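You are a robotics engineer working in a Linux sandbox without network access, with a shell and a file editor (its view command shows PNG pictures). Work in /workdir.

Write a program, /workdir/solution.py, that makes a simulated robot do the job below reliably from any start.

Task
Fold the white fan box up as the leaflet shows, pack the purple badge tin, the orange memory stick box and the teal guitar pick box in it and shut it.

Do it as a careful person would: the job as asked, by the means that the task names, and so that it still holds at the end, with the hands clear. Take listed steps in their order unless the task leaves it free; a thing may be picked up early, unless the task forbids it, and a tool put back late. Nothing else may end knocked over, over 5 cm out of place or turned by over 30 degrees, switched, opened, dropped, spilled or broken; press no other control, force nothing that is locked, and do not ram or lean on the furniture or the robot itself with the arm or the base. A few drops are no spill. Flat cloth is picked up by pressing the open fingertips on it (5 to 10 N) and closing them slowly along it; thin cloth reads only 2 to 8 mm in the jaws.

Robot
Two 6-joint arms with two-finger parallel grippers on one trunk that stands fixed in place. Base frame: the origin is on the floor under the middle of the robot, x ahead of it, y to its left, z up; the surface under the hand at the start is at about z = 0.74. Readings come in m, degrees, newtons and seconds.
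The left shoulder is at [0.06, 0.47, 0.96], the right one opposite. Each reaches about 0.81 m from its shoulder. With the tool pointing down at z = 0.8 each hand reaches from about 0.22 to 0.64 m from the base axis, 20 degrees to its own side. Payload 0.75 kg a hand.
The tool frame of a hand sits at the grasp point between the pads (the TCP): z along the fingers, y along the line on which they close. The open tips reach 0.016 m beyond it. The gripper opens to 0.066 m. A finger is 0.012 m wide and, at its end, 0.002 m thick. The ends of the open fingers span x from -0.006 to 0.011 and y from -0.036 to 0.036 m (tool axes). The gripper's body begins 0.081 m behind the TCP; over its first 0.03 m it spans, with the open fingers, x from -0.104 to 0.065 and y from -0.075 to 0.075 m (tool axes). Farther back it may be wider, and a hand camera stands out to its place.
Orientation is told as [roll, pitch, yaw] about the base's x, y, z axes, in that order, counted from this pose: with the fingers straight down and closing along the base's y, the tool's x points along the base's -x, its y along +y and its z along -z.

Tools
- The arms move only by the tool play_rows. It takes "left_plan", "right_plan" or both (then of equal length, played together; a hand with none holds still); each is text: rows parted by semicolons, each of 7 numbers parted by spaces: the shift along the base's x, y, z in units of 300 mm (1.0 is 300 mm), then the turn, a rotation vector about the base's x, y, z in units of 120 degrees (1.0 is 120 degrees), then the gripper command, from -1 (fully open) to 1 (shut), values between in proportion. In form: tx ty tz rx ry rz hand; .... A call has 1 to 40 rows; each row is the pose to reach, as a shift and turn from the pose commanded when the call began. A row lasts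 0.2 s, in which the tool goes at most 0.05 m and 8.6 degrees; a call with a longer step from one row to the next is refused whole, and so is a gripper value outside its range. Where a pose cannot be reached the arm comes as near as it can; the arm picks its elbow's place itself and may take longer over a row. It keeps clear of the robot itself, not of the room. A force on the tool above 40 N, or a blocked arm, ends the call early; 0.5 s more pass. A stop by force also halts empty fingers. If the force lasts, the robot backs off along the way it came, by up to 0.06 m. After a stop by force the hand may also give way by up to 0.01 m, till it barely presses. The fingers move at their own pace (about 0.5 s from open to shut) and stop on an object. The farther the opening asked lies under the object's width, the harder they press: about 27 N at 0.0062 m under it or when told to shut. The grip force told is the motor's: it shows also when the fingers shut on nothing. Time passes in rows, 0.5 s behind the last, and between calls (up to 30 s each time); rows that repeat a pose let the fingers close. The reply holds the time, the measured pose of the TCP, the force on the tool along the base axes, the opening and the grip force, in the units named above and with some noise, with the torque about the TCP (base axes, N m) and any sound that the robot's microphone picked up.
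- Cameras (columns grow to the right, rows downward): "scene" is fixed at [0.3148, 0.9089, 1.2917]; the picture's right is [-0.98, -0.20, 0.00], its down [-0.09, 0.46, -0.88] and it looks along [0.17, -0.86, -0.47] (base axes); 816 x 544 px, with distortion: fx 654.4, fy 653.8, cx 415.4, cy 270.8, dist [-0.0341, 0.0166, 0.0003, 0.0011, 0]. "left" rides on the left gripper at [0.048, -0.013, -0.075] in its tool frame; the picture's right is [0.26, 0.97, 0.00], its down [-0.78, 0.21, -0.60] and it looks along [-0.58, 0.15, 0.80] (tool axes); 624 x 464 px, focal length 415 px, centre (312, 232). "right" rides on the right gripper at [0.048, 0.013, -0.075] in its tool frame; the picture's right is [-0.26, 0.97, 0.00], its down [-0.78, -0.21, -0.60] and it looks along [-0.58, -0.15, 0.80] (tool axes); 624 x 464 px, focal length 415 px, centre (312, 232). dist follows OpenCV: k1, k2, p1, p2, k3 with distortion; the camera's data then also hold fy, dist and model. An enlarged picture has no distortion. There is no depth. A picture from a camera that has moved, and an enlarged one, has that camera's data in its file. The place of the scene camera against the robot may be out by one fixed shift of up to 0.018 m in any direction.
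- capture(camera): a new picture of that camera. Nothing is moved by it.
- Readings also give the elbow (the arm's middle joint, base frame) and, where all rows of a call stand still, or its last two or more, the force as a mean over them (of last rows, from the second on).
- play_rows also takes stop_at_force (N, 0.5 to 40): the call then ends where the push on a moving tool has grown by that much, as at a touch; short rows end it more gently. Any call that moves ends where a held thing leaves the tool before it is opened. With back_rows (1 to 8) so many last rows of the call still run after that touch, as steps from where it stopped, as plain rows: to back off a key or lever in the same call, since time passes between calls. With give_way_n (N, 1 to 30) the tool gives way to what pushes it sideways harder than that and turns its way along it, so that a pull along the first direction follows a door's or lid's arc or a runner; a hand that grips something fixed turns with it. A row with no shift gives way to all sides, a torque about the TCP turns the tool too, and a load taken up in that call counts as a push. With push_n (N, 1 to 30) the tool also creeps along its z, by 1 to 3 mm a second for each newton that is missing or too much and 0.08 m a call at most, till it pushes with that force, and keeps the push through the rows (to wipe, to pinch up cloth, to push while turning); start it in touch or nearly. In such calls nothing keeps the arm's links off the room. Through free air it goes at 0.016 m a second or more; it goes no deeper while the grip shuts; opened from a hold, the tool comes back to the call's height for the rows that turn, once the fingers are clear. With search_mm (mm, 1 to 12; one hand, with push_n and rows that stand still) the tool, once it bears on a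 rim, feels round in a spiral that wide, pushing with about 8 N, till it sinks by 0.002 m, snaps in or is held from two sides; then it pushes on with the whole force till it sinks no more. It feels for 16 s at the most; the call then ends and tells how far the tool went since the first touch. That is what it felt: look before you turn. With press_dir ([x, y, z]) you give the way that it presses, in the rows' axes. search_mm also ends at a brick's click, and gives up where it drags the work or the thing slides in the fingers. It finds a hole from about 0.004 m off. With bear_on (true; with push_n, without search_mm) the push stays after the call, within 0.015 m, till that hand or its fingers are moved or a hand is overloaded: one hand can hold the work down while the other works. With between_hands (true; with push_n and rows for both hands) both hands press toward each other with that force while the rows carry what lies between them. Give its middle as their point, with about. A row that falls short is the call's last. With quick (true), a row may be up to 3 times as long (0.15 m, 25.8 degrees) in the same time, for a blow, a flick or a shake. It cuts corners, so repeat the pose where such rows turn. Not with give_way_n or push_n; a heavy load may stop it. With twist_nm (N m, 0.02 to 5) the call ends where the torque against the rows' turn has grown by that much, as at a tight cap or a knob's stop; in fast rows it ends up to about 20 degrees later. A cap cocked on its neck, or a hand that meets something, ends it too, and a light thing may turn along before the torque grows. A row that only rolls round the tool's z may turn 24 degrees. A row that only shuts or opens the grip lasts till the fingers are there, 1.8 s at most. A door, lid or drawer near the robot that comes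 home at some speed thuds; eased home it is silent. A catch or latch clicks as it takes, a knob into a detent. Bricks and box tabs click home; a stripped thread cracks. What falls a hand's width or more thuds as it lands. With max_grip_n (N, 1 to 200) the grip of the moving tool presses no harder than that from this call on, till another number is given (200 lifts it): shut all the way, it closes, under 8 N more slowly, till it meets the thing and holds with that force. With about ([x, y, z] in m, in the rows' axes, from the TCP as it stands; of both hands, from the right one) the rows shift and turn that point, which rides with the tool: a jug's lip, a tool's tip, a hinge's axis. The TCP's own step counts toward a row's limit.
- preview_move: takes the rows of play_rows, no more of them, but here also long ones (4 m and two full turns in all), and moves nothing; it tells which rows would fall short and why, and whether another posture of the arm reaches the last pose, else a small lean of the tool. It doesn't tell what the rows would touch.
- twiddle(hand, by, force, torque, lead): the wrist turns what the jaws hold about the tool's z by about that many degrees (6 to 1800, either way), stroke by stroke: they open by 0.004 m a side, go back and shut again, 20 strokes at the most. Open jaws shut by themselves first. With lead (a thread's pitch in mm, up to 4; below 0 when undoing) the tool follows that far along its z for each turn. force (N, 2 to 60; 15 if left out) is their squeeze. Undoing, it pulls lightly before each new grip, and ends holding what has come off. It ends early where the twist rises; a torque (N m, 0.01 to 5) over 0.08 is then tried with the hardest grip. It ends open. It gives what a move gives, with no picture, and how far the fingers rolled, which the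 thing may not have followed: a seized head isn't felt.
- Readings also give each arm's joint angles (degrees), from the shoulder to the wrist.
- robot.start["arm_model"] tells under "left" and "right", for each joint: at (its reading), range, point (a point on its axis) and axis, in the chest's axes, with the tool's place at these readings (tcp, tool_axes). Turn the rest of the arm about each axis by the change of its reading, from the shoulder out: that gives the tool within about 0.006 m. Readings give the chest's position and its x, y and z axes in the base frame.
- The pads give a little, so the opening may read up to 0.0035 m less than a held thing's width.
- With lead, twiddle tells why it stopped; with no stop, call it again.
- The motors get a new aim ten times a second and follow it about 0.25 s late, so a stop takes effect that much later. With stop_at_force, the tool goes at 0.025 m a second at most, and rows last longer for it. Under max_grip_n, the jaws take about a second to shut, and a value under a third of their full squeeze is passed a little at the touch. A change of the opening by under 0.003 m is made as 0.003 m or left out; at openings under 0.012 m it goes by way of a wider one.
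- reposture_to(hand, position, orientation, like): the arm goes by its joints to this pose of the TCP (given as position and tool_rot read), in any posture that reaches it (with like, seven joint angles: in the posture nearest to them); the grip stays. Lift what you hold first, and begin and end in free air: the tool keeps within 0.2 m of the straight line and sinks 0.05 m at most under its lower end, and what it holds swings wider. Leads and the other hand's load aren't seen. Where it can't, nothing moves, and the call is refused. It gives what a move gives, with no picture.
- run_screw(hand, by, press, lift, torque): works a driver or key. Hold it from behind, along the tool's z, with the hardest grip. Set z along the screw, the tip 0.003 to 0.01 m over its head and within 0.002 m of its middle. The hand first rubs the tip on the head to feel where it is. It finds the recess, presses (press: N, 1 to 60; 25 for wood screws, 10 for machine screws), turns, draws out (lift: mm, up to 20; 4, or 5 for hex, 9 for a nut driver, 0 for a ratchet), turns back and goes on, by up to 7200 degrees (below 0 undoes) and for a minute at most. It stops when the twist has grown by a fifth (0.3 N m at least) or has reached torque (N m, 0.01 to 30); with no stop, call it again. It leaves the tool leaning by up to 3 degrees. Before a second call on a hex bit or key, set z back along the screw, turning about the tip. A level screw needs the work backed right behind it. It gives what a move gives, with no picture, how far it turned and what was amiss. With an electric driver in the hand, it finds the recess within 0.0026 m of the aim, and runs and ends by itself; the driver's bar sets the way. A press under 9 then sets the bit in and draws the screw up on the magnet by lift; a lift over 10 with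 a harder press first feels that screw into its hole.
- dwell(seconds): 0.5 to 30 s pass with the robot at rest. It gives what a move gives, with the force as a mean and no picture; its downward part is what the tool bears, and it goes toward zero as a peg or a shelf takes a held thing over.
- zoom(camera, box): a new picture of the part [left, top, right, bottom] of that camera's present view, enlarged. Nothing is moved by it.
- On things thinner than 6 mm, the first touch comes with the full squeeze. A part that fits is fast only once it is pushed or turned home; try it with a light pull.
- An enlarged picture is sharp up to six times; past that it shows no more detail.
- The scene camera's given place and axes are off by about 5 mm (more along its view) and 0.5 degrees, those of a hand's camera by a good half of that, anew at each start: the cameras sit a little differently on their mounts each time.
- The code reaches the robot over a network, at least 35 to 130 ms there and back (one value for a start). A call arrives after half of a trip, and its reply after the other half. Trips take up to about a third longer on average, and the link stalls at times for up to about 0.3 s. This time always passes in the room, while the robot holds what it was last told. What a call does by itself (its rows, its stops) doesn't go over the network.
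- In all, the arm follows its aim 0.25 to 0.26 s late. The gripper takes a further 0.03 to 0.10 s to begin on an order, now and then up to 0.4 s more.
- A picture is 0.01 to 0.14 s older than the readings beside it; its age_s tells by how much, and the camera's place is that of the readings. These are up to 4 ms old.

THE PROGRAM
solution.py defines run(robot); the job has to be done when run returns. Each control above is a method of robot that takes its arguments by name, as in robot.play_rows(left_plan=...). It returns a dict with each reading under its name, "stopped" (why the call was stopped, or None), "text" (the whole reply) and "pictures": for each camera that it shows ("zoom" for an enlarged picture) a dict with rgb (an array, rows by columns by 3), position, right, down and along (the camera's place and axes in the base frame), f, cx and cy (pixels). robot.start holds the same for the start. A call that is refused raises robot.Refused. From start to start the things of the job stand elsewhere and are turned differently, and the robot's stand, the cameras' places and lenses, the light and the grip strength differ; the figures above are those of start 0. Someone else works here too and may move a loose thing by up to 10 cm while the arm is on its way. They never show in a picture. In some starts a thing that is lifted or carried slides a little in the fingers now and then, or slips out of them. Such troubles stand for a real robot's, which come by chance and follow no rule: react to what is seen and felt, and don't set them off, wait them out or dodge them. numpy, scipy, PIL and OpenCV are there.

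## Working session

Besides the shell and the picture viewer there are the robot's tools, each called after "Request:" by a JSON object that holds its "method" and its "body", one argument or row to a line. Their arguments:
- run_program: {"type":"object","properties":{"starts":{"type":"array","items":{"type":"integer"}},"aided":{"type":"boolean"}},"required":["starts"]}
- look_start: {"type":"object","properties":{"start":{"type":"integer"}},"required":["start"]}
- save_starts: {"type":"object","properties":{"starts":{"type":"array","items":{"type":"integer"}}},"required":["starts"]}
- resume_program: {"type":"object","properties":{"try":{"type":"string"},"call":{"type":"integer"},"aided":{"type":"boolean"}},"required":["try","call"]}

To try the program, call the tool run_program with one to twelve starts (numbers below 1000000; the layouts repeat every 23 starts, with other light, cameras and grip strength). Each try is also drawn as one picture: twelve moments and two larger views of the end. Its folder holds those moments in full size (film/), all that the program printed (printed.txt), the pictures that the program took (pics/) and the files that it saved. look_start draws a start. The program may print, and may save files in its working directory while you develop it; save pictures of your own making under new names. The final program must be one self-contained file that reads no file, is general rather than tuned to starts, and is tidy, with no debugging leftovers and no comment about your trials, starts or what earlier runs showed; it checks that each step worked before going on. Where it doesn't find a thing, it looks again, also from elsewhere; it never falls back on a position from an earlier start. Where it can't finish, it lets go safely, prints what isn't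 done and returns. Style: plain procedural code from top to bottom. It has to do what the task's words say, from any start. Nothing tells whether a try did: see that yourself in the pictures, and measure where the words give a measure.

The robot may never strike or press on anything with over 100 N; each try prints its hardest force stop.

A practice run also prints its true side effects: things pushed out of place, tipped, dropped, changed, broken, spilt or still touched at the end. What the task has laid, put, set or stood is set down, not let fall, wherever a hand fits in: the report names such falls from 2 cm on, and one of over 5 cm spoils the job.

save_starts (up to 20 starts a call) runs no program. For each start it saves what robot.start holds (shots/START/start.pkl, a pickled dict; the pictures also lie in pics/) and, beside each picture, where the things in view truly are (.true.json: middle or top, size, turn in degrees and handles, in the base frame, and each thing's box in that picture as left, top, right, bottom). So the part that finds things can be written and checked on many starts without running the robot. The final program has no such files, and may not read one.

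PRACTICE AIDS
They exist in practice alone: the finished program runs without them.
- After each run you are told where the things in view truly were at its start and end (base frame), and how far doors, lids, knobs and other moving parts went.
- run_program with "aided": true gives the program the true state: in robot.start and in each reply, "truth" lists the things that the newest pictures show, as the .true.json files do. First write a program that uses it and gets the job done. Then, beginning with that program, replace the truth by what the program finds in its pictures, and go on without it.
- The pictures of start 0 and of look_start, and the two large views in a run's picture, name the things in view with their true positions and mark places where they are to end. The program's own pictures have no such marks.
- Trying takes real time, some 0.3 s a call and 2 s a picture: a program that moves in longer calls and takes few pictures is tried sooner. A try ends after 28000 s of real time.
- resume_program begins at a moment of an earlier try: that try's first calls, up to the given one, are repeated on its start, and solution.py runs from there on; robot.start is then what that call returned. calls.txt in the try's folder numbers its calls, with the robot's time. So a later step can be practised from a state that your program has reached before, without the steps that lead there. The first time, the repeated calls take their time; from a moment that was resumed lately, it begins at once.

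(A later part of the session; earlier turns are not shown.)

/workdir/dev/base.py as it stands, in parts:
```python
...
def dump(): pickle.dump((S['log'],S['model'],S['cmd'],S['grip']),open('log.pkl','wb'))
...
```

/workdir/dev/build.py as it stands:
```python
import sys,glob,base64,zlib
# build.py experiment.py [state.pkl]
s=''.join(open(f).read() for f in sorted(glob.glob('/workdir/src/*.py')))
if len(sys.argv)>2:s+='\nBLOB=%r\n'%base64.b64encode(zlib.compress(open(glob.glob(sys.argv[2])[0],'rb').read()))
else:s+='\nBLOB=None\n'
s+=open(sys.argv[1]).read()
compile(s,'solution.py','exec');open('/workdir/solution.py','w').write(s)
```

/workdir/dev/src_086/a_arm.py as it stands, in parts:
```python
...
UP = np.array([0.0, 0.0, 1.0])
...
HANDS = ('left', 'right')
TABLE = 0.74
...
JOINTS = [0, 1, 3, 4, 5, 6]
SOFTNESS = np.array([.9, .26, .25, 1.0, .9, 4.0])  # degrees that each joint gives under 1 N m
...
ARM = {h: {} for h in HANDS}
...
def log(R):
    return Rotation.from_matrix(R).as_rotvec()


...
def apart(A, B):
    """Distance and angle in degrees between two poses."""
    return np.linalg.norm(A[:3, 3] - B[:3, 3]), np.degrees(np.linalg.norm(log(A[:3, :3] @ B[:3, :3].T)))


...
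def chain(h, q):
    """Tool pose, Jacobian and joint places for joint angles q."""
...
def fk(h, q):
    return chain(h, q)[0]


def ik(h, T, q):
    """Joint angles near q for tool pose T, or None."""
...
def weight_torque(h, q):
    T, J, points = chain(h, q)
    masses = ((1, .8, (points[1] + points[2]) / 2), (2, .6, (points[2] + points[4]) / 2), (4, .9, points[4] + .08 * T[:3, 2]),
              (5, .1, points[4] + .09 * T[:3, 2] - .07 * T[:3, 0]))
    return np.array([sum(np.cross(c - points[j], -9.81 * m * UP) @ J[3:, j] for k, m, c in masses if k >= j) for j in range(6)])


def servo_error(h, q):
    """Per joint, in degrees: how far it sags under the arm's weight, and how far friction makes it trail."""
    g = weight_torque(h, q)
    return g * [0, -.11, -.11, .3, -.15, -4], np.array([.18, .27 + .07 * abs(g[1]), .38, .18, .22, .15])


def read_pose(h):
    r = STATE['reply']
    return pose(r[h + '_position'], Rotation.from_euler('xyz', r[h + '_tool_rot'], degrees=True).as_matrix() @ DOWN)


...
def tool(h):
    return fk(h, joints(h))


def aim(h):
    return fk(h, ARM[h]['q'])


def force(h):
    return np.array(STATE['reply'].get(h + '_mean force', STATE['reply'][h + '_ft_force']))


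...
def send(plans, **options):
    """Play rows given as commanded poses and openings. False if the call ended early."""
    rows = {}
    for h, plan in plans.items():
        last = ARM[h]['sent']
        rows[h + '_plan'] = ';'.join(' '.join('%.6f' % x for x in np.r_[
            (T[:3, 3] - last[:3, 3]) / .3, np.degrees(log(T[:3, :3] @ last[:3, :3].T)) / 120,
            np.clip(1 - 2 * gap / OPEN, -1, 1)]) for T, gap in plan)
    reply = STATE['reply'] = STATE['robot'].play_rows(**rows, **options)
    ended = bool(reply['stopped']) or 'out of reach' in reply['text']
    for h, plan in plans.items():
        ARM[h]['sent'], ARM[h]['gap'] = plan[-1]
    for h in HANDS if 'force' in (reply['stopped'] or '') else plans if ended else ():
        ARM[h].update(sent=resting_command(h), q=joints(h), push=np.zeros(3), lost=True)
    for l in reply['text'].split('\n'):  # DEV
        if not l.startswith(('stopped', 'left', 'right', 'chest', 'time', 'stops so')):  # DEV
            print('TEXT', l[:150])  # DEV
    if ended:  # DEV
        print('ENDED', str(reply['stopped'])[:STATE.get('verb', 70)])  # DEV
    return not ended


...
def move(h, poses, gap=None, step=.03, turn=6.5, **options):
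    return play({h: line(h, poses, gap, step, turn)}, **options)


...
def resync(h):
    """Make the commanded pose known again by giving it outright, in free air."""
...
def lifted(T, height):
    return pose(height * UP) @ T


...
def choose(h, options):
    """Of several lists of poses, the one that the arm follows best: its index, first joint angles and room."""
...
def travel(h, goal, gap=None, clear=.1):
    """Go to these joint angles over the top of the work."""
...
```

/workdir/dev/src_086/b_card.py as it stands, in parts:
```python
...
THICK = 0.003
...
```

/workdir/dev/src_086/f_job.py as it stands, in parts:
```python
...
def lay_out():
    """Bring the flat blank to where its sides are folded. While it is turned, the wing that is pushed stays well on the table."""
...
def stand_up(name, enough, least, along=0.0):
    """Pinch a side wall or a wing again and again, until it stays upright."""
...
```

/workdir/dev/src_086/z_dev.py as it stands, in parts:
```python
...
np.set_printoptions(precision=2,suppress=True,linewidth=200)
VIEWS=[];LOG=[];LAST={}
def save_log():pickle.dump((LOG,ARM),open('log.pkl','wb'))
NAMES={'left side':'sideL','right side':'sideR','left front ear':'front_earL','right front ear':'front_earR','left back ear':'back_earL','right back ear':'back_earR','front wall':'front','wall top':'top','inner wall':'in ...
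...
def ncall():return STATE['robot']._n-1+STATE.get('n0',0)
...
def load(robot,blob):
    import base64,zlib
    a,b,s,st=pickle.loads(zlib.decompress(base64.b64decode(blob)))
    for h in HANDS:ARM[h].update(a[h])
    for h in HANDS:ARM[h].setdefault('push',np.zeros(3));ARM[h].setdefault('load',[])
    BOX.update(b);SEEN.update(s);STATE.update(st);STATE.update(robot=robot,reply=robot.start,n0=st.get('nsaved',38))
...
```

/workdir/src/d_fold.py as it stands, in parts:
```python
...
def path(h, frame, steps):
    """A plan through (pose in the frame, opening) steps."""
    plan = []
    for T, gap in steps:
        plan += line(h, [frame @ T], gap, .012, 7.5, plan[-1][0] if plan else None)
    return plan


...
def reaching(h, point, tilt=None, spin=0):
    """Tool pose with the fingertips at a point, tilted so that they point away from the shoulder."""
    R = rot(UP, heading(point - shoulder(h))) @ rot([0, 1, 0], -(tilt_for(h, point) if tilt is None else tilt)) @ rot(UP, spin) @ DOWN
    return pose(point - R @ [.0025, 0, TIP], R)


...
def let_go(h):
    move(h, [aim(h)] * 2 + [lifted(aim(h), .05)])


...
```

```bash
cd /workdir && cut -c1-170 runs/087_start2/printed.txt | grep -v '^  sv' | head -70
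```

```text
blank None 0.9197079552464997 0.7922705314009661
left 0.86 [-0.   -0.15  0.16  1.35  0.29 -1.12] [0.01 0.12 0.15 0.07 0.09 0.31] [-1.84 -0.64 -5.99  2.59  0.08  0.14]
scene 0.90 [ -6.24   0.68 -15.56  -2.42  10.35   3.02]
== get_ready t60 box 523 173 3 
SAVED t1 call 24
brought 2.5 t73 box 484 348 6 
r1.00/2 ENDED stopped in row 5 (left hand): the force on the tool changed by as much
nudge t82 @[4 3] | tip [-96 190 5] err [0 0 0] F [2 -1 6] gap 66/0N
brought 3.4 t88 box 484 348 6 
r1.00/1 ENDED stopped in row 20 (left hand): the force on the tool changed by as muc
nudge t100 @[40 -5] | tip [21 204 6] err [0 0 0] F [10 2 1] gap 65/0N
LOST 0.03
brought 4.3 t108 box 520 343 -14 
brought 4.3 t120 box 432 386 -19 
brought 4.3 t129 box 407 397 -20 
r1.00/2 nudge t148 @[79 -26] | tip [146 168 6] err [-3 1 -3] F [-10 -4 4] gap 66/0N
brought 4.3 t152 box 468 343 -63 
brought 4.3 t163 box 418 415 -66 
r1.00/2 nudge t181 @[74 -18] | tip [137 170 8] err [-3 -0 -2] F [-7 -10 4] gap 66/0N
brought 4.3 t185 box 428 338 -110 
brought 4.3 t195 box 416 345 -109 
r1.00/1 r0.96/0 sL 0>51 rm25 an9 (54/9) t205 sL=48 @[-3 1] | tip [-77 1 5] err [1 -1 1] F [-3 -10 30] gap 49/7N
r0.97/1 r0.91/0 sL 20>75 rm25 an18 (59/8) t222 sL=76 @[-4 2] | tip [-69 2 5] err [0 -1 1] F [-3 -9 26] gap 47/8N
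r0.84/1 r0.96/0 sL 35>126 rm25 an23 (50/3) t239 sL=137 feL=-4 beL=-4 @[-5 1] | tip [-64 1 5] err [1 -2 1] F [-3 -9 29] gap 15/7N
r0.93/1 r0.97/1 sL 71>165 rm25 an42 (49/0) t257 sL=147 feL=-21 beL=-21 @[-6 3] | tip [-55 2 10] err [-10 -0 7] F [-8 -12 35] gap 14/14N
r0.79/1 r0.86/0 sL 80>165 rm25 an42 (48/0) t275 sL=150 feL=-31 beL=-31 @[-6 2] | tip [-55 3 9] err [-10 0 6] F [-9 -10 32] gap 12/13N
r0.99/1 r0.98/0 sR -0>51 rm25 an10 (54/9) t292 sR=48 beL=-11 @[-5 1] | tip [77 2 5] err [-0 -1 1] F [3 -8 30] gap 49/8N
r0.92/1 r0.88/0 sR 20>79 rm25 an19 (60/9) t309 sR=75 feL=-11 beL=-11 @[-4 1] | tip [69 1 5] err [2 -1 2] F [4 -11 28] gap 48/8N
r0.87/0 r0.97/0 sR 37>125 rm25 an24 (50/2) t328 sR=137 feL=-11 feR=-4 beL=-11 beR=-4 @[-3 1] | tip [62 -0 5] err [-2 -3 1] F [2 -10 27] gap 16/7N
r0.99/1 r1.00/0 sR 71>165 rm25 an42 (49/0) t346 sR=148 feL=-11 feR=-26 beL=-11 beR=-26 @[-2 2] | tip [55 1 9] err [10 -1 6] F [8 -12 35] gap 13/13N
r0.80/1 r0.77/0 sR 80>165 rm25 an42 (48/0) t364 sR=150 feL=-11 feR=-30 beL=-11 beR=-30 @[0 2] | tip [55 2 9] err [10 -1 6] F [8 -9 33] gap 14/14N
== raise_sides t371 box 426 344 -110 sL=85 sR=85 feL=-11 feR=-11 beL=-11 beR=-11
SAVED t2 call 218
r0.69/2 carried rm25 t382 feL=-11 feR=-11 beL=-11 beR=-11 @[-1 -2] | tip [-91 0 81] err [1 0 -2] F [0 -1 -4] gap 28/0N
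brought t384 box 401 392 171 
right 0.71 [ 0.46  0.14  0.4  -2.66  1.44 -1.43] [0.3  0.18 0.26 0.1  0.12 0.33] [-1.9   0.95  2.08 -1.14  0.88  0.72]
hold room 5 t425 @[-4 -10] | tip [2 250 11] err [-0 -4 8] F [3 5 21] gap 28/0N
r0.96/7   sv 0.88 0.83 [20.] beL=83 |pe 4 4 -0.3
r0.85/3   sv 0.74 0.74 [19.] beR=83 |pe 2 5 -0.7
r0.58/2   sv 0.76 0.82 [20.] feL=84 |pe 2 2 -0.9
r0.62/2   sv 0.74 0.74 [15.] feR=85 |pe 3 4 -0.4
== fold_ears t514 box 399 400 172 feR=84 beL=82 beR=83
SAVED t3 call 291
r0.73/1 r0.73/0 I -0>54 rm25 an11 (53/8) t526 T=24 I=22 @[-2 -3] | tip [-1 -109 4] err [1 1 2] F [13 -2 34] gap 50/8N
r0.51/3 r0.38/2 I 29>88 rm25 an26 (63/9) t543 T=20 I=43 @[0 -3] | tip [-2 -99 5] err [1 -8 4] F [11 -7 30] gap 55/9N
r0.66/3 r0.62/1 I 32>88 rm25 an24 (59/8) t559 T=13 I=69 @[-1 -3] | tip [-1 -97 5] err [2 -1 2] F [11 -3 29] gap 45/6N
r0.57/3 r0.63/1 I 38>88 rm25 an25 (49/1) t575 T=24 I=76 @[-1 -4] | tip [1 -94 4] err [4 5 -1] F [10 1 28] gap 35/0N
r0.74/2 r0.71/1 strip rm24 t595 T=65 I=75 @[-1 -3] | tip [-0 -113 5] err [2 -2 2] F [12 -7 35] gap 5/30N
r0.81/2 r0.76/2 F 3>49 rm25 an5 (55/9) t611 F=41 T=57 @[-1 -3] | tip [-1 -65 5] err [2 0 1] F [11 -5 31] gap 50/8N
r0.73/1 r0.94/0 ENDED stopped in row 9 (left hand): the held thing left the tool; the comman
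ENDED stopped in row 2 (left hand): the held thing left the tool; the comman
F 24>76 rm24 an15 (60/8) t633 F=70 T=35 I=40 @[-2 -3] | tip [-2 -58 5] err [1 -2 0] F [7 -7 23] gap 46/0N
== crease_front t641 box 399 399 172 sR=84 F=36 T=31 I=40
SAVED t4 call 381
r0.75/1 roll rm25 t652 T=33 @[-3 77] | tip [-35 -45 15] err [2 3 -3] F [-1 1 2] gap 23/0N
shut t655 T=31 I=40 @[-3 77] | tip [-35 -65 17] err [2 1 -3] F [0 0 -1] gap 0/22N
LOST 0.28
r0.98/1 carried rm25 t674 F=36 T=31 I=40 @[-0 -4] | tip [-92 -1 80] err [1 -1 -3] F [-1 -1 -5] gap 28/0N
brought t676 box 401 394 171 feL=83
r0.54/3 roll rm25 t688 F=35 T=33 I=43 @[-3 77] | tip [-36 -45 15] err [1 3 -3] F [-1 -0 2] gap 23/0N
shut t691 F=35 T=31 I=40 @[-3 78] | tip [-35 -66 16] err [2 0 -3] F [1 0 -2] gap 0/23N
LOST 0.23
r0.93/1 carried rm25 t710 F=36 T=31 I=40 @[-0 -4] | tip [-90 -0 79] err [2 -0 -4] F [0 -0 -4] gap 28/0N
brought t712 box 401 394 171 
r0.72/1 roll rm25 t724 I=44 @[-2 77] | tip [-36 -45 14] err [1 4 -4] F [-1 -0 3] gap 23/0N
shut t726 T=31 I=40 @[-1 78] | tip [-35 -66 17] err [2 0 -3] F [1 0 -1] gap 0/23N
LOST 0.30
r0.98/1 carried rm25 t746 F=36 T=31 I=40 @[-1 -4] | tip [-92 -0 80] err [1 -0 -3] F [0 1 -5] gap 28/0N
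brought t748 box 402 394 171 
r0.58/3 roll rm25 t760 F=34 I=45 @[-3 76] | tip [-36 -45 15] err [1 3 -3] F [-3 -0 2] gap 23/0N
```

```bash
cd /workdir && cut -c1-170 runs/087_start3/printed.txt | head -36
```

```text
blank None 0.8641077253777837 0.7819148936170213
left 0.78 [-0.    0.07 -0.26  3.25  1.02  3.97] [0.01 0.1  0.12 0.06 0.08 0.31] [1.54 1.35 0.1  0.5  4.89 3.63]
scene 0.88 [-22.48   3.7   -1.2   -6.5   14.76   0.24]
== get_ready t63 box 421 290 -91 
SAVED t1 call 24
  sv 0.87 0.87 []  |pe 8 -3 -0.8
brought 2.5 t74 box 421 369 -94 
r1.00/2 nudge t85 @[20 2] | tip [-6 205 7] err [0 1 -1] F [-1 -9 5] gap 66/0N
  sv 0.88 0.87 []  |pe 10 -1 -0.8
brought 2.5 t89 box 419 341 -109 
r1.00/2 r1.00/0 sL 0>51 rm25 an9 (53/9) t100 sL=46 @[-9 -1] | tip [-79 2 5] err [-0 -0 1] F [-4 -9 28] gap 48/8N
  sv 0.85 0.87 [124.] sL=19 |pe 10 0 -0.8
r1.00/1 r1.00/0 sL 19>74 rm25 an17 (58/11) t116 sL=72 @[-9 0] | tip [-71 2 5] err [-1 -1 1] F [-5 -9 27] gap 47/8N
  sv 0.85 0.86 [157.] sL=33 |pe 9 0 -0.5
r0.95/1 r0.92/1 sL 33>126 rm25 an22 (51/4) t132 sL=137 feL=-5 beL=-5 @[-9 -1] | tip [-64 -0 4] err [1 -3 1] F [-3 -11 28] gap 14/8N
  sv 0.77 0.81 [102.] sL=71 |pe 9 -2 -0.6
r0.95/1 r1.00/0 sL 71>165 rm25 an42 (49/0) t150 sL=148 feL=-24 beL=-25 @[-11 1] | tip [-52 2 7] err [-8 -0 5] F [-7 -14 36] gap 15/13N
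  sv 0.87 0.80 [107.] sL=82 |pe 8 -1 -0.9 TRUE feL=-9(0) beL=-9(0)
r0.73/0 r0.80/0 sL 82>165 rm24 an42 (47/0) t167 sL=119 feL=-9 beL=-9 @[5 2] | tip [-60 2 14] err [-14 -0 10] F [-3 -5 4] gap 10/0N
  sv 0.87 0.81 [100.] sL=81 |pe 8 -1 -0.7 TRUE feL=-9(0) beL=-9(0)
r0.78/1 r0.81/0 sL 81>165 rm24 an42 (48/0) t184 sL=119 feL=-9 beL=-9 @[6 3] | tip [-61 2 15] err [-15 -0 10] F [-2 -4 4] gap 9/1N
  sv 0.87 0.79 [97.] sL=82 |pe 9 -1 -0.8 TRUE feL=-9(0) beL=-9(0)
r0.74/1 r0.79/1 sL 82>165 rm23 an42 (48/0) t200 sL=121 feL=-9 beL=-9 @[6 3] | tip [-59 3 13] err [-13 1 9] F [-3 -5 3] gap 9/0N
  sv 0.87 0.80 [101.] sL=81 |pe 8 -1 -0.6 TRUE feL=-9(0) beL=-9(0)
r0.77/1 r0.81/0 sL 81>165 rm23 an42 (48/0) t217 sL=122 feL=-9 beL=-9 @[7 3] | tip [-59 3 14] err [-12 0 9] F [-3 -6 5] gap 8/1N
  sv 0.86 0.79 [99.] sL=82 |pe 8 -1 -1.5 TRUE feL=-9(0) beL=-9(0)
r0.76/1 r0.78/0 sL 82>165 rm22 an42 (48/0) t234 sL=118 feL=-9 beL=-9 @[7 4] | tip [-59 3 13] err [-14 0 9] F [-2 -7 5] gap 10/1N
  sv 0.87 0.81 [102.] sL=81 |pe 9 -3 -1.5 TRUE feL=-9(0) beL=-9(0)
r0.99/1 r0.98/0 sR 0>55 rm25 an15 (49/0) t251 feL=-9 beL=-9 @[-10 2] | tip [37 0 10] err [-38 -2 4] F [-0 0 3] gap 46/0N
  sv 0.80 0.79 [112.] sR=0 |pe 10 -3 -1.5 TRUE feL=-9(0) beL=-9(0)
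r0.97/1 r0.98/0 sR 0>55 rm25 an15 (49/0) t269 feL=-9 beL=-9 @[-10 2] | tip [35 -1 8] err [-39 -3 3] F [1 -1 3] gap 49/0N
  sv 0.79 0.79 [110.] sR=0 |pe 10 -2 -1.5 TRUE feL=-9(0) beL=-9(0)
r0.99/0 r0.98/0 sR 0>55 rm25 an15 (50/0) t286 feL=-9 beL=-9 @[-10 2] | tip [37 -1 10] err [-37 -3 5] F [0 -1 3] gap 48/0N
  sv 0.81 0.80 [111.] sR=0 |pe 10 -3 -1.5 TRUE feL=-9(0) beL=-9(0)
r1.00/0 r1.00/0 sR 0>55 rm25 an15 (50/0) t303 feL=-9 beL=-9 @[-10 2] | tip [37 2 10] err [-38 -1 5] F [0 2 2] gap 46/0N
  sv 0.80 0.80 [110.] sR=0 |pe 10 -3 -1.5 TRUE feL=-9(0) beL=-9(0)
```

```bash
cd /workdir && python3 - <<'E'
import pickle,sys
sys.path.insert(0,'dev')
exec(open('src/a_arm.py').read())
np.set_printoptions(precision=1,suppress=True,linewidth=200)
for r in ('087_start3','087_start2','087_start1','087_start4'):
    L,A=pickle.load(open('runs/%s/log.pkl'%r,'rb'))
    for h in HANDS:ARM[h].update(A[h])
    print(r,' '.join('%s%.0f/%.1f'%(h[0],apart(fk(h,q),fk(h,j))[0]*1000,apart(fk(h,q),fk(h,j))[1]) for h,q,j,w in L))
E
sed -n 85,130p runs/087_start3/calls.txt | cut -c1-150
```

```text
087_start3 l2/0.2 r3/0.3 l4/0.2 l2/0.7 l5/0.5 l4/0.4 l2/0.5 l2/0.4 l4/0.3 l3/0.6 l2/0.3 l3/0.3 l2/0.1 l4/0.5 l3/0.1 l3/0.4 l4/0.2 l4/0.1 l2/0.3 l2/0.4 l2/0.3 l2/0.4 l31/3.0 l30/2.7 l30/2.5 l30/2.7 l32/2.8 l32/2.9 l31/2.5 l32/3.1 l33/2.8 l31/3.1 l31/2.6 l33/3.0 l32/2.9 l30/2.9 l30/2.8 l31/3.0 l31/2.8 l32/2.8 l31/2.9 l32/2.9 l29/2.7 l31/2.9 l35/2.8 l30/2.8 l31/2.8 l32/3.0 l32/2.8 l29/3.2 l31/2.9 l31/2.8 r4/0.4
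087_start2 l1/0.4 r1/0.2 l2/0.5 l3/0.4 l2/0.2 l5/0.3 l5/0.8 l3/0.4 l2/0.1 l5/0.4 l1/0.3 l3/0.3 l1/0.5 l1/0.3 l3/0.4 l2/0.3 l3/0.3 l3/0.3 l3/0.5 l0/0.3 l2/0.5 l3/0.1 l1/0.2 l1/0.2 l2/0.3 l2/0.2 l2/0.3 l2/0.3 l1/0.4 l1/0.4 l2/0.3 l2/0.3 l2/0.3 l2/0.4 l1/0.4 l1/0.1 l2/0.2 l1/0.3 l1/0.2 l1/0.3 l1/0.4 l2/0.3 l2/0.1 l1/0.2 l1/0.1 l1/0.1 l2/0.4 l2/0.3 l1/0.3 l1/0.2 l2/0.5 l1/0.2 r2/0.2 r5/0.6 r5/0.5 r4/0.6 r5/0.6 r4/0.5 r5/0.5 l0/0.3 r5/0.5 l4/0.4 l1/0.3 l1/0.4 l2/0.5 l8/1.2 l1/0.3 l1/0.3 l2/0.1 l1/0.3 l1/0.4 l1/0.3 l1/0.2 l1/0.2 l1/0.1 l2/0.4 l1/0.1 l1/0.3 l1/0.2 l1/0.3 l1/0.4 l5/0.9 l1/0.2 l2/0.4 l2/0.2 l3/0.3 l2/0.3 l2/0.3 l3/0.3 l1/0.2 l1/0.5 l3/0.3 l1/0.5 l2/0.3 l2/0.2 l2/0.6 l1/0.5 l2/0.4 l3/0.3 l2/0.2 l2/0.5 l3/0.7 r59/6.7
087_start1 l3/0.1 r2/0.2 l2/0.4 l4/0.4 l3/0.3 l3/0.2 l6/0.7 l2/0.2 l4/0.4 l4/0.7 l1/0.2 l2/0.3 l3/0.4 l1/0.3 l7/0.5 l2/0.3 l1/0.4 l2/0.2 l1/0.3 l3/0.5 l3/0.5 l1/0.5 l3/0.5 l1/0.3 l3/0.3 l1/0.3 l1/0.5 l2/0.3 l1/0.4 l1/0.3 l2/0.5 l2/0.2 l3/0.4 l1/0.4 l2/0.3 l1/0.2 l4/0.6 l2/0.3 l3/0.4 l1/0.2 r5/0.7 r5/0.4 r3/0.6 r3/0.5 r3/0.3 r4/0.6 r5/0.7 l1/0.3 r5/0.5 l3/0.4 l2/0.5 l2/0.6 l2/0.1 l6/0.8 l3/0.5 l2/0.4 l1/0.3 l3/0.4 l3/0.2 l2/0.3 l2/0.4 l1/0.5 l2/0.4 l2/0.6 l4/0.3 l2/0.3 l3/0.4 l4/0.3 l4/0.4 l7/0.9 l4/0.5 l5/0.4 r3/0.1 r5/0.7 r2/0.3 l3/0.3 l1/0.3 r3/0.2 r2/0.3 l3/0.4 l1/0.2 r3/0.5 r8/0.9 r2/0.2 r2/0.4 l6/0.7 l5/0.5 l1/0.1 l2/0.1 r3/0.3 r2/0.3 l4/0.2 l2/0.2 r2/0.4 r4/0.6 r2/0.3 r2/0.3 l5/0.5 l3/0.4 l3/0.2 l1/0.2 r1/0.2 r2/0.2 l1/0.2 l2/0.2 r2/0.2 r2/0.2 l3/0.4 l2/0.3 r5/0.4 r6/0.9 r5/0.2 r2/0.4 l8/1.0 l3/0.3 l4/0.5 l3/0.5 l3/0.5 l3/0.1 l3/0.2 l4/0.4 l2/0.3 l4/0.4 l2/0.3 l4/0.5 l4/0.4 l4/0.5 l2/0.1 l2/0.1 l3/0.5 l3/0.3 l3/0.3 l2/0.5 l3/0.2 l3/0.3 l3/0.3 r3/0.6 l6/0.5 l2/0.1 l4/0.5 r0/0.2 l2/0.3 l5/0.4 r1/0.4 l1/0.2 l2/0.2 r1/0.1
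087_start4 l1/0.2 r1/0.1 l1/0.3 l4/0.3 l4/0.8 l3/0.2 l5/0.4 l5/0.5 l3/0.4 l2/0.4 l1/0.4 l3/0.5 l3/0.1 l2/0.2 l1/0.2 l1/0.5 l3/0.4 l1/0.3 l2/0.3 l2/0.2 l3/0.4 l2/0.2 l1/0.4 l2/0.2 l1/0.2 l1/0.3 l1/0.2 l2/0.4 l2/0.3 l2/0.1 l2/0.6 l2/0.3 l1/0.4 l1/0.3 l2/0.2 l1/0.4 l3/0.4 l2/0.3 l3/0.3 l1/0.4 l1/0.3 l2/0.3 r3/0.4 r5/0.5 r4/0.4 r4/0.7 r8/0.8 r4/0.6 r5/0.5 l2/0.4 r4/0.5 l2/0.6 l2/0.4 l1/0.3 l1/0.2 l6/0.8 l2/0.5 l1/0.5 l1/0.4 l2/0.4 l2/0.3 l1/0.1 l1/0.2 l2/0.5 l2/0.3 l2/0.3 l1/0.2 l2/0.4 l0/0.4 l1/0.4 l1/0.3 l3/0.6 l1/0.4 l5/1.0 l1/0.4 l5/0.4 l2/0.1 l2/0.1 r1/0.2 r8/0.7 r2/0.3 l2/0.4 l1/0.3 r3/0.5 r1/0.4 l2/0.4 l1/0.3 r3/0.6 r5/0.5 r3/0.2 r2/0.3 l6/1.1 l2/0.5 l1/0.4 l1/0.4 r2/0.6 r2/0.3 l2/0.3 l1/0.3 r4/0.3 r4/0.4 r3/0.3 r2/0.2 l7/1.2 l1/0.4 l2/0.4 l1/0.3 r3/0.6 r1/0.4 l2/0.3 l1/0.6 r3/0.2 r1/0.4 l1/0.2 l1/0.5 r3/0.5 r2/0.4 l1/0.5 l1/0.3 r2/0.4 r5/0.5 r4/0.3 r1/0.2 l9/1.4 l3/0.9 l2/0.3 l3/0.3 l4/0.6 l3/0.4 l3/0.3 l2/0.5 l3/0.4 l3/0.6 l3/0.3 l3/0.3 l3/0.5 l1/0.4 l3/0.4 l2/0.2 l3/0.3 l2/0.3 l1/0.6 l3/0.4 l2/0.3 r5/0.4 l4/0.3 l1/0.2 l4/0.4 r2/0.1 l2/0.3 l5/0.8 r1/0.3 l1/0.4 l2/0.4 r1/0.2
85 156.2 s play_rows
86 156.2 s capture
87 156.3 s zoom
88 159.1 s play_rows
89 159.2 s capture
90 161.1 s play_rows
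91 161.1 s capture
92 162.6 s play_rows
93 164.2 s play_rows
94 167.0 s play_rows
95 169.8 s play_rows
96 171.3 s play_rows
97 173.3 s play_rows
98 173.4 s capture
99 173.5 s zoom
100 176.0 s play_rows
101 176.1 s capture
102 177.9 s play_rows
103 178.0 s capture
104 179.5 s play_rows
105 181.0 s play_rows
106 183.8 s play_rows
107 186.6 s play_rows
108 188.2 s play_rows
109 190.0 s play_rows
110 190.1 s capture
111 190.1 s zoom
112 192.7 s play_rows
113 192.8 s capture
114 194.6 s play_rows
115 194.7 s capture
116 196.2 s play_rows
117 197.7 s play_rows
118 200.5 s play_rows
119 203.3 s play_rows
120 204.9 s play_rows
121 206.7 s play_rows
122 206.7 s capture
123 206.8 s zoom
124 209.6 s play_rows
125 209.6 s capture
126 211.5 s play_rows
127 211.6 s capture
128 213.0 s play_rows
129 214.6 s play_rows
130 217.4 s play_rows
```

View /workdir/runs/087_start2/film.png

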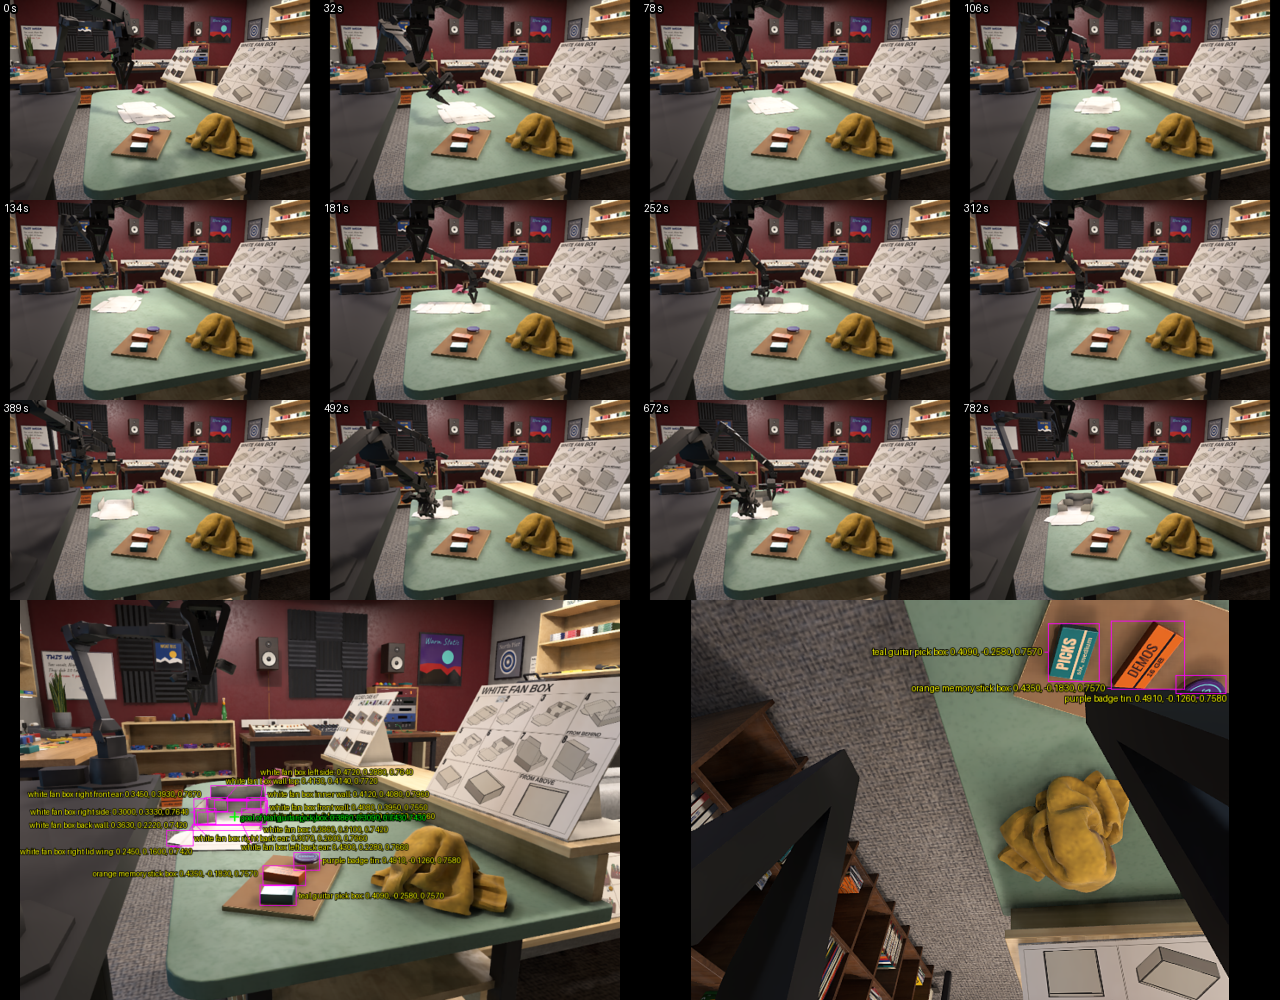

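```bash
cd /workdir && cat > dev/m2.py <<'E'
def main(robot):
    def d(h):
        a=apart(ARM[h]['sent'],read_pose(h));return '%.1f/%.1f'%(a[0]*1000,a[1])
    h='right'
    for mode in ('other','own'):
      for n in (8,11,14,18):
        T=reaching(h,np.array([.36,.14,TABLE+THICK]),35,90)
        _,q,room=choose(h,[[lifted(T,.04),T]])
        travel(h,q,.03);resync(h)
        move(h,[lifted(T,.008),T],step=.01);s=d(h)
        move(h,[T]*4,push=-n*UP);s+=' '+d(h)+' F%.0f'%force(h)[2]
        if mode=='other':move('left',[aim('left')]*2)
        else:move(h,[T]*2,push=-n*UP)
        s+=' '+d(h)+' F%.0f'%force(h)[2]
        let_go(h)
        print(mode,n,s,'after',(1000*(tool(h)-aim(h))[:3,3]).round(),d(h))
        ARM[h]['lost']=True
E
python3 dev/build.py dev/m2.py 'runs/065_start0/s0.pkl'
```

```text
(no output)
```

Request:
{"method": "resume_program", "body": {
  "try": "runs/065_start0",
  "call": 24
}}

```text
start 0: the program ran to its end; ended at 139 s after 62 calls; force stops 3, the hardest at 44 N; side effects: none; picture: runs/088_start0/film.png
truly, at the start (base frame, m): white fan box middle [0.459, 0.238, 0.741], turned -75.0 degrees; purple badge tin middle [0.434, -0.022, 0.758], turned -180.0 degrees; white fan box inside top [0.46, 0.238, 0.743], turned -75.0 degrees; orange memory stick box middle [0.399, -0.094, 0.757], turned 161.0 degrees; teal guitar pick box middle [0.397, -0.174, 0.757], turned 177.0 degrees; brown goods board middle [0.408, -0.096, 0.744], turned 168.0 degrees; white fan box inner wall middle [0.32, 0.201, 0.741], turned to 0.0 degrees (shut 90.0, open 0.0); white fan box wall top middle [0.345, 0.208, 0.741], turned to -0.0 degrees (shut 90.0, open 0.0); white fan box right front ear middle [0.395, 0.108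, 0.741], turned to -0.0 degrees (shut 90.0, open 0.0); white fan box front wall middle [0.37, 0.214, 0.741], turned to -0.0 degrees (shut 90.0, open 0.0); white fan box right side middle [0.486, 0.132, 0.741], turned to 0.0 degrees (shut 90.0, open 0.0); white fan box left front ear middle [0.34, 0.319, 0.741], turned to -0.0 degrees (shut 90.0, open 0.0); white fan box left side middle [0.431, 0.343, 0.741], turned to 0.0 degrees (shut 90.0, open 0.0); white fan box right back ear middle [0.574, 0.156, 0.741], turned to 0.0 degrees (shut 90.0, open 0.0); white fan box back wall middle [0.547, 0.261, 0.741], turned to -0.0 degrees (shut 90.0, open 0.0); white fan box left back ear middle [0.519, 0.366, 0.741], turned to 0.0 degrees (shut 90.0, open 0.0)
truly, at the end (base frame, m): white fan box middle [0.465, 0.245, 0.742], turned -75.0 degrees; purple badge tin middle [0.434, -0.022, 0.758], turned -180.0 degrees; white fan box inside top [0.466, 0.246, 0.743], turned -75.0 degrees; orange memory stick box middle [0.399, -0.094, 0.757], turned 161.0 degrees; teal guitar pick box middle [0.397, -0.174, 0.757], turned 177.0 degrees; white fan box right front ear middle [0.401, 0.116, 0.742], turned to 0.0 degrees (shut 90.0, open 0.0); white fan box inner wall middle [0.326, 0.209, 0.741], turned to 0.0 degrees (shut 90.0, open 0.0); white fan box wall top middle [0.351, 0.215, 0.741], turned to 0.0 degrees (shut 90.0, open 0.0); white fan box front wall middle [0.376, 0.222, 0.742], turned to -0.0 degrees (shut 90.0, open 0.0); white fan box right side middle [0.492, 0.14, 0.742], turned to 0.0 degrees (shut 90.0, open 0.0); white fan box left front ear middle [0.346, 0.327, 0.742], turned to 0.0 degrees (shut 90.0, open 0.0); brown goods board middle [0.408, -0.096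, 0.744], turned 168.0 degrees; white fan box right back ear middle [0.58, 0.163, 0.742], turned to 0.0 degrees (shut 90.0, open 0.0); white fan box left side middle [0.437, 0.351, 0.742], turned to -0.0 degrees (shut 90.0, open 0.0); white fan box back wall middle [0.553, 0.268, 0.742], turned to -0.0 degrees (shut 90.0, open 0.0); white fan box left back ear middle [0.525, 0.374, 0.742], turned to 0.0 degrees (shut 90.0, open 0.0)
truly, parts that move: white fan box inner wall turns from 90 (shut) to 0 (open) degrees: 0 at the start, 0 to 0 on the way, 0 at the end; white fan box wall top turns from 90 (shut) to 0 (open) degrees: -0 at the start, -0 to -0 on the way, 0 at the end; white fan box right front ear turns from 90 (shut) to 0 (open) degrees: -0 at the start, -0.1 to -0 on the way, 0 at the end; white fan box front wall turns from 90 (shut) to 0 (open) degrees: -0 at the start, -0 to -0 on the way, -0 at the end; white fan box right side turns from 90 (shut) to 0 (open) degrees: 0 at the start, 0 to 0.2 on the way, 0 at the end; white fan box left front ear turns from 90 (shut) to 0 (open) degrees: -0 at the start, -0 to -0 on the way, 0 at the end; white fan box left side turns from 90 (shut) to 0 (open) degrees: 0 at the start, 0 to 0 on the way, -0 at the end; white fan box right back ear turns from 90 (shut) to 0 (open) degrees: 0 at the start, 0 to 0 on the way, 0 at the end
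other 8 3.3/0.2 34.9/3.9 F21 34.9/3.9 F22 after [-1. -2. -5.] 29.1/2.3
other 11 2.2/0.3 42.4/5.0 F23 42.4/5.0 F23 after [-1.  0. -6.] 29.7/2.4
other 14 4.3/1.0 44.0/4.5 F29 44.0/4.4 F29 after [-2. -1. -6.] 29.6/2.5
ENDED stopped in row 4 (right hand): the force on the tool passed its limit 
other 18 3.9/0.9 16.5/1.6 F4 16.6/1.6 F0 after [ 1.  0. -2.] 31.9/2.8
own 8 3.6/0.8 31.0/3.0 F24 30.9/3.0 F25 after [-1. -1. -5.] 29.0/2.2
ENDED stopped in row 4 (right hand): the force on the tool passed its limit 
own 11 5.0/1.0 16.4/1.6 F0 40.4/3.8 F27 after [-1. -0. -5.] 28.8/2.5
own 14 4.5/1.0 49.2/4.9 F33 49.2/4.9 F33 after [ 1. -1. -5.] 28.6/2.6
ENDED stopped in row 4 (right hand): the force on the tool passed its limit 
own 18 4.1/0.9 16.5/1.6 F5 62.4/6.4 F29 after [-1. -4. -9.] 33.6/3.2
SAVED state call 86
```

```bash
cd /workdir && python3 - <<'E'
p='src/a_arm.py';s=open(p).read()
s=s.replace("""    for l in reply['text'].split('\\n'):  # DEV
""","""    CALLS.append((ncall(), {h: (ARM[h]['sent'], read_pose(h), force(h)) for h in HANDS}, reply['text'], list(plans), options))  # DEV
    for l in reply['text'].split('\\n'):  # DEV
""")
open(p,'w').write(s)
p='src/z_dev.py';s=open(p).read()
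s=s.replace("VIEWS=[];LOG=[];LAST={}","VIEWS=[];LOG=[];LAST={};CALLS=[]").replace("def save_log():pickle.dump((LOG,ARM),open('log.pkl','wb'))","def save_log():pickle.dump((LOG,ARM),open('log.pkl','wb'));pickle.dump(CALLS,open('calls.pkl','wb'))")
open(p,'w').write(s)
E
cat > dev/m2.py <<'E'
def main(robot):
    lay_out()
    stand_up('sideL',78,0)
E
python3 dev/build.py dev/m2.py 'runs/087_start3/t1.pkl'; sed -n 60,86p runs/087_start3/calls.txt | tr '\n' ';'; ls runs/087_start3
```

```text
60 119.8 s play_rows;61 121.4 s play_rows;62 121.4 s capture;63 121.5 s zoom;64 124.4 s play_rows;65 124.4 s capture;66 125.9 s play_rows;67 126.0 s capture;68 127.4 s play_rows;69 129.0 s play_rows;70 132.2 s play_rows;71 134.8 s play_rows;72 136.3 s play_rows;73 138.3 s play_rows;74 138.4 s capture;75 138.4 s zoom;76 141.2 s play_rows;77 141.3 s capture;78 143.2 s play_rows;79 143.2 s capture;80 144.7 s play_rows;81 146.3 s play_rows;82 149.5 s play_rows;83 152.6 s play_rows;84 154.1 s play_rows;85 156.2 s play_rows;86 156.2 s capture;calls.txt
film
film.png
log.pkl
pics
printed.txt
solution.py
state.pkl
t1.pkl
tX.pkl
views.pkl
```

Request:
{"method": "resume_program", "body": {
  "try": "runs/087_start3",
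  "call": 24
}}

```text
start 3: the program ran to its end; ended at 166 s after 70 calls; force stops 0; side effects: none; picture: runs/089_start3/film.png
truly, at the start (base frame, m): white fan box middle [0.421, 0.29, 0.741], turned -91.0 degrees; purple badge tin middle [0.438, -0.018, 0.758], turned -167.0 degrees; white fan box inside top [0.422, 0.29, 0.743], turned -91.0 degrees; orange memory stick box middle [0.42, -0.096, 0.757], turned 174.0 degrees; teal guitar pick box middle [0.437, -0.174, 0.757], turned -170.0 degrees; white fan box right front ear middle [0.324, 0.182, 0.741], turned to -0.0 degrees (shut 90.0, open 0.0); white fan box front wall middle [0.329, 0.291, 0.741], turned to -0.0 degrees (shut 90.0, open 0.0); white fan box wall top middle [0.303, 0.292, 0.741], turned to -0.0 degrees (shut 90.0, open 0.0); brown goods board middle [0.43, -0.096, 0.744], turned -179.0 degrees; white fan box right side middle [0.419, 0.18, 0.741], turned to 0.0 degrees (shut 90.0, open 0.0); white fan box inner wall middle [0.277, 0.292, 0.741], turned to 0.0 degrees (shut 90.0, open 0.0); white fan box right back ear middle [0.51, 0.179, 0.741], turned to 0.0 degrees (shut 90.0, open 0.0); white fan box left front ear middle [0.328, 0.4, 0.741], turned to -0.0 degrees (shut 90.0, open 0.0); white fan box back wall middle [0.512, 0.288, 0.741], turned to -0.0 degrees (shut 90.0, open 0.0); white fan box left side middle [0.423, 0.399, 0.741], turned to 0.0 degrees (shut 90.0, open 0.0); white fan box left back ear middle [0.514, 0.397, 0.741], turned to 0.0 degrees (shut 90.0, open 0.0)
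truly, at the end (base frame, m): white fan box middle [0.412, 0.334, 0.742], turned -108.0 degrees; purple badge tin middle [0.438, -0.018, 0.758], turned -167.0 degrees; white fan box inside top [0.414, 0.334, 0.743], turned -108.0 degrees; orange memory stick box middle [0.42, -0.096, 0.757], turned 174.0 degrees; teal guitar pick box middle [0.437, -0.174, 0.757], turned -170.0 degrees; white fan box left front ear middle [0.353, 0.453, 0.763], turned to -7.8 degrees (shut 90.0, open 0.0); white fan box left side middle [0.441, 0.42, 0.764], turned to 79.5 degrees (shut 90.0, open 0.0); white fan box front wall middle [0.325, 0.363, 0.742], turned to 0.0 degrees (shut 90.0, open 0.0); white fan box wall top middle [0.3, 0.371, 0.742], turned to -0.0 degrees (shut 90.0, open 0.0); white fan box inner wall middle [0.276, 0.379, 0.742], turned to 0.0 degrees (shut 90.0, open 0.0); white fan box right front ear middle [0.288, 0.26, 0.742], turned to 0.1 degrees (shut 90.0, open 0.0); white fan box right side middle [0.378, 0.23, 0.742], turned to 0.0 degrees (shut 90.0, open 0.0); white fan box left back ear middle [0.528, 0.395, 0.763], turned to -8.0 degrees (shut 90.0, open 0.0); white fan box back wall middle [0.499, 0.305, 0.742], turned to -0.0 degrees (shut 90.0, open 0.0); white fan box right back ear middle [0.465, 0.202, 0.742], turned to 0.0 degrees (shut 90.0, open 0.0); white fan box lid middle [0.581, 0.278, 0.741], turned to 0.0 degrees (shut 90.0, open 0.0)
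truly, parts that move: white fan box right front ear turns from 90 (shut) to 0 (open) degrees: -0 at the start, -0 to 0.1 on the way, 0.1 at the end; white fan box front wall turns from 90 (shut) to 0 (open) degrees: -0 at the start, -0 to -0 on the way, 0 at the end; white fan box wall top turns from 90 (shut) to 0 (open) degrees: -0 at the start, -0 to -0 on the way, -0 at the end; white fan box right side turns from 90 (shut) to 0 (open) degrees: 0 at the start, 0 to 0 on the way, 0 at the end; white fan box inner wall turns from 90 (shut) to 0 (open) degrees: 0 at the start, 0 to 0 on the way, 0 at the end; white fan box right back ear turns from 90 (shut) to 0 (open) degrees: 0 at the start, 0 to 0 on the way, 0 at the end; white fan box left front ear turns from 90 (shut) to 0 (open) degrees: -0 at the start, -24.1 to -0 on the way, -7.8 at the end; white fan box back wall turns from 90 (shut) to 0 (open) degrees: -0 at the start, -0 to -0 on the way, -0 at the end
  sv 0.88 0.88 [] 
brought 2.5 t74
r0.96/1 nudge t85 | tip [-6 205 8] err [0 1 -1] F [-0 -7 5] gap 66/0N
  sv 0.88 0.88 [] 
brought 2.5 t89
  sv 0.90 0.90 [] 
brought 2.5 t98
r1.00/1 r1.00/0 sL -0>55 rm25 an15 (53/8) t110 | tip [-78 2 4] err [-4 -1 -0] F [-6 -10 27] gap 49/6N
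  sv 0.84 0.86 [128.] sL=20
r0.99/1 r1.00/0 sL 20>75 rm25 an17 (58/10) t126 | tip [-71 1 4] err [-1 -2 1] F [-3 -11 29] gap 46/8N
  sv 0.83 0.86 [143.] sL=34
r0.89/1 r0.96/0 sL 34>125 rm25 an22 (48/4) t142 | tip [-66 1 4] err [0 -1 -0] F [-5 -7 24] gap 13/1N
  sv 0.75 0.79 [107.] sL=69
r0.95/1 r1.00/0 sL 69>165 rm25 an42 (49/0) t160 | tip [-52 1 7] err [-9 -1 5] F [-8 -11 33] gap 15/13N
  sv 0.87 0.79 [104.] sL=80
SAVED state call 94
```

```bash
cd /workdir && python3 - <<'E'
import pickle,sys
exec(open('src/a_arm.py').read())
np.set_printoptions(precision=1,suppress=True,linewidth=200)
r='089_start3'
L,A=pickle.load(open('runs/%s/log.pkl'%r,'rb'))
for h in HANDS:ARM[h].update(A[h])
print(r,' '.join('%s%.0f/%.1f'%(h[0],apart(fk(h,q),fk(h,j))[0]*1000,apart(fk(h,q),fk(h,j))[1]) for h,q,j,w in L))
C=pickle.load(open('runs/%s/calls.pkl'%r,'rb'))
for n,d,t,hs,o in C[-9:]:
    s,m,f=d['left'];print(n,(s-m)[:3,3]*1000,'%.1f'%apart(s,m)[1],f,o)
print(C[-4][2])
E
```

```text
089_start3 l3/0.4 l2/0.3 l4/0.5 l3/0.1 l2/0.5 l2/0.3 l4/0.4 l4/0.2 l4/0.3 l1/0.4 l2/0.5 l3/0.4 l3/0.4 l3/0.3
80 [-1.1 -0.6  8.2] 1.2 [ 6.9 -2.8 -2.2] {}
83 [0.9 1.4 2.9] 0.5 [ 1.7 -0.9  2.6] {}
85 [ 0.4 -1.2  1.7] 0.4 [ 1.1 -0.4  2.6] {}
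87 [-1.1  0.3 -6.1] 0.5 [-8.8  1.7 23.7] {}
88 [-4.  -6.7 -1.8] 0.5 [ 3.2  2.1 12.7] {'max_grip_n': 30}
89 [ -7.5 -19.6 -15.5] 2.6 [-7.6 11.2 33.5] {}
90 [0.6 0.9 3.3] 1.1 [ 2.9 -1.5  7.4] {}
91 [ 6.6 -5.2 14.7] 2.3 [-0.6  0.5 -4.7] {}
92 [-2.2  1.6  8.4] 1.3 [ 7.9 -2.9 -1. ] {}
time_s: 159.7
left_position: [0.4342, 0.3691, 0.7658]
left_tool_rot: [43.6, 2.0, -24.4]
left_ft_force: [-7.6, 11.2, 33.5]
left_wrist_torque: [0.68, -0.02, 0.0]
left_finger_gap: 0.0153
left_grip_force: 12.8
left_joint angles: [35.3, 37.6, 0.0, 109.1, -51.8, 58.8, 48.3]
left_elbow: [0.2479, 0.3372, 1.1611]
right_position: [0.2997, -0.3497, 1.053]
right_tool_rot: [0.0, -0.2, -0.3]
right_ft_force: [0.5, 0.3, -0.1]
right_wrist_torque: [0.02, 0.01, 0.03]
right_finger_gap: 0.066
right_grip_force: 0.1
right_joint angles: [26.7, -17.2, 0.0, 109.4, -0.1, 87.7, 26.9]
right_elbow: [0.031, -0.484, 1.2641]
left joints allow a turn about the tool's z of: [220.0, -120.0]
chest position: [-0.0005, -0.0003, 0.96]
chest axes: [[1.0, 0.0, 0.0005], [0.0, 1.0, 0.0003], [-0.0005, -0.0003, 1.0]]
```

```bash
cd /workdir && grep -h "held thing" runs/0[3-6]*/printed.txt | awk '{print length($0), $0}' | sort -n | tail -1; cat > dev/cmdfit.py <<'E'
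import pickle,sys,ast
exec(open('src/a_arm.py').read())
np.set_printoptions(precision=2,suppress=True,linewidth=200)
r=sys.argv[1];h=sys.argv[2]
L,A=pickle.load(open('runs/%s/log.pkl'%r,'rb'))
for k in HANDS:ARM[k].update(A[k])
C=pickle.load(open('runs/%s/calls.pkl'%r,'rb'))
D=[];X=[];G=[];S=[]
for n,d,t,hs,o in C:
    R={l.split(':')[0]:l.split(':',1)[1] for l in t.split('\n') if ':' in l}
    q=np.array(ast.literal_eval(R[h+'_joint angles'].strip()))[JOINTS]
    s,m,f=d[h];q=ik(h,m,q);qc=ik(h,s,q)
    w=np.r_[ast.literal_eval(R[h+'_ft_force'].strip()),ast.literal_eval(R[h+'_wrist_torque'].strip())]
    J=chain(h,q)[1];D.append(qc-q);X.append(J.T@w);G.append(weight_torque(h,q));S.append(servo_error(h,q)[0])
D,X,G,S=map(np.array,(D,X,G,S))
for j in range(6):
    M=np.c_[X[:,j],G[:,j],np.ones(len(D))];c=np.linalg.lstsq(M,D[:,j],rcond=None)[0]
    print(j,c,'sd %.2f -> %.2f'%((D[:,j]-S[:,j]).std(),(D[:,j]-M@c).std()))
E
python3 dev/cmdfit.py 089_start3 left
```

```text
108 ENDED stopped in row 5 (left hand): the held thing left the tool; the commanded pose is now the measured one
0 [-0.65  0.    0.07] sd 0.63 -> 0.24
1 [-0.28  0.09 -1.59] sd 1.03 -> 0.38
2 [-0.21 -0.01 -0.22] sd 0.46 -> 0.34
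3 [-0.73  0.87  0.08] sd 0.38 -> 0.21
4 [-0.25  0.11 -0.19] sd 0.56 -> 0.35
5 [-2.29 -4.04 -0.03] sd 0.35 -> 0.30
```

```bash
cd /workdir && cat >> dev/cmdfit.py <<'E'
for name,k in (('none',0*SOFTNESS),('soft',SOFTNESS),('.75',.75*SOFTNESS),('fit',np.array([.65,.28,.21,.73,.25,2.3]))):
    e=[]
    for (n,d,t,hs,o),x,sg in zip(C,X,S):
        s,m,f=d[h];R={l.split(':')[0]:l.split(':',1)[1] for l in t.split('\n') if ':' in l}
        q=ik(h,m,np.array(ast.literal_eval(R[h+'_joint angles'].strip()))[JOINTS])
        e.append(np.r_[np.array(apart(fk(h,q+sg-k*x),s))*[1000,1],np.linalg.norm(f)>15])
    e=np.array(e);print(name,[(e[e[:,2]==c,:2].mean(0),e[e[:,2]==c,:2].max(0)) for c in (0,1) if (e[:,2]==c).any()])
E
python3 dev/cmdfit.py 089_start3 left; python3 dev/cmdfit.py 089_start3 right | tail -4
```

```text
0 [-0.65  0.    0.07] sd 0.63 -> 0.24
1 [-0.28  0.09 -1.59] sd 1.03 -> 0.38
2 [-0.21 -0.01 -0.22] sd 0.46 -> 0.34
3 [-0.73  0.87  0.08] sd 0.38 -> 0.21
4 [-0.25  0.11 -0.19] sd 0.56 -> 0.35
5 [-2.29 -4.04 -0.03] sd 0.35 -> 0.30
none [(array([7.29, 0.8 ]), array([14.94,  1.56])), (array([18.28,  1.79]), array([28.91,  2.75]))]
soft [(array([5.34, 1.01]), array([12.85,  2.66])), (array([7.91, 1.76]), array([16.72,  3.94]))]
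.75 [(array([4.7, 0.8]), array([9.29, 2.06])), (array([5.01, 1.29]), array([7.85, 2.56]))]
fit [(array([4.54, 0.66]), array([9.11, 1.45])), (array([3.83, 0.8 ]), array([6.55, 1.04]))]
none [(array([3.18, 0.32]), array([3.24, 0.37]))]
soft [(array([3.32, 0.38]), array([4.74, 0.74]))]
.75 [(array([3.25, 0.36]), array([4.33, 0.63]))]
fit [(array([3.26, 0.34]), array([4.29, 0.62]))]
```

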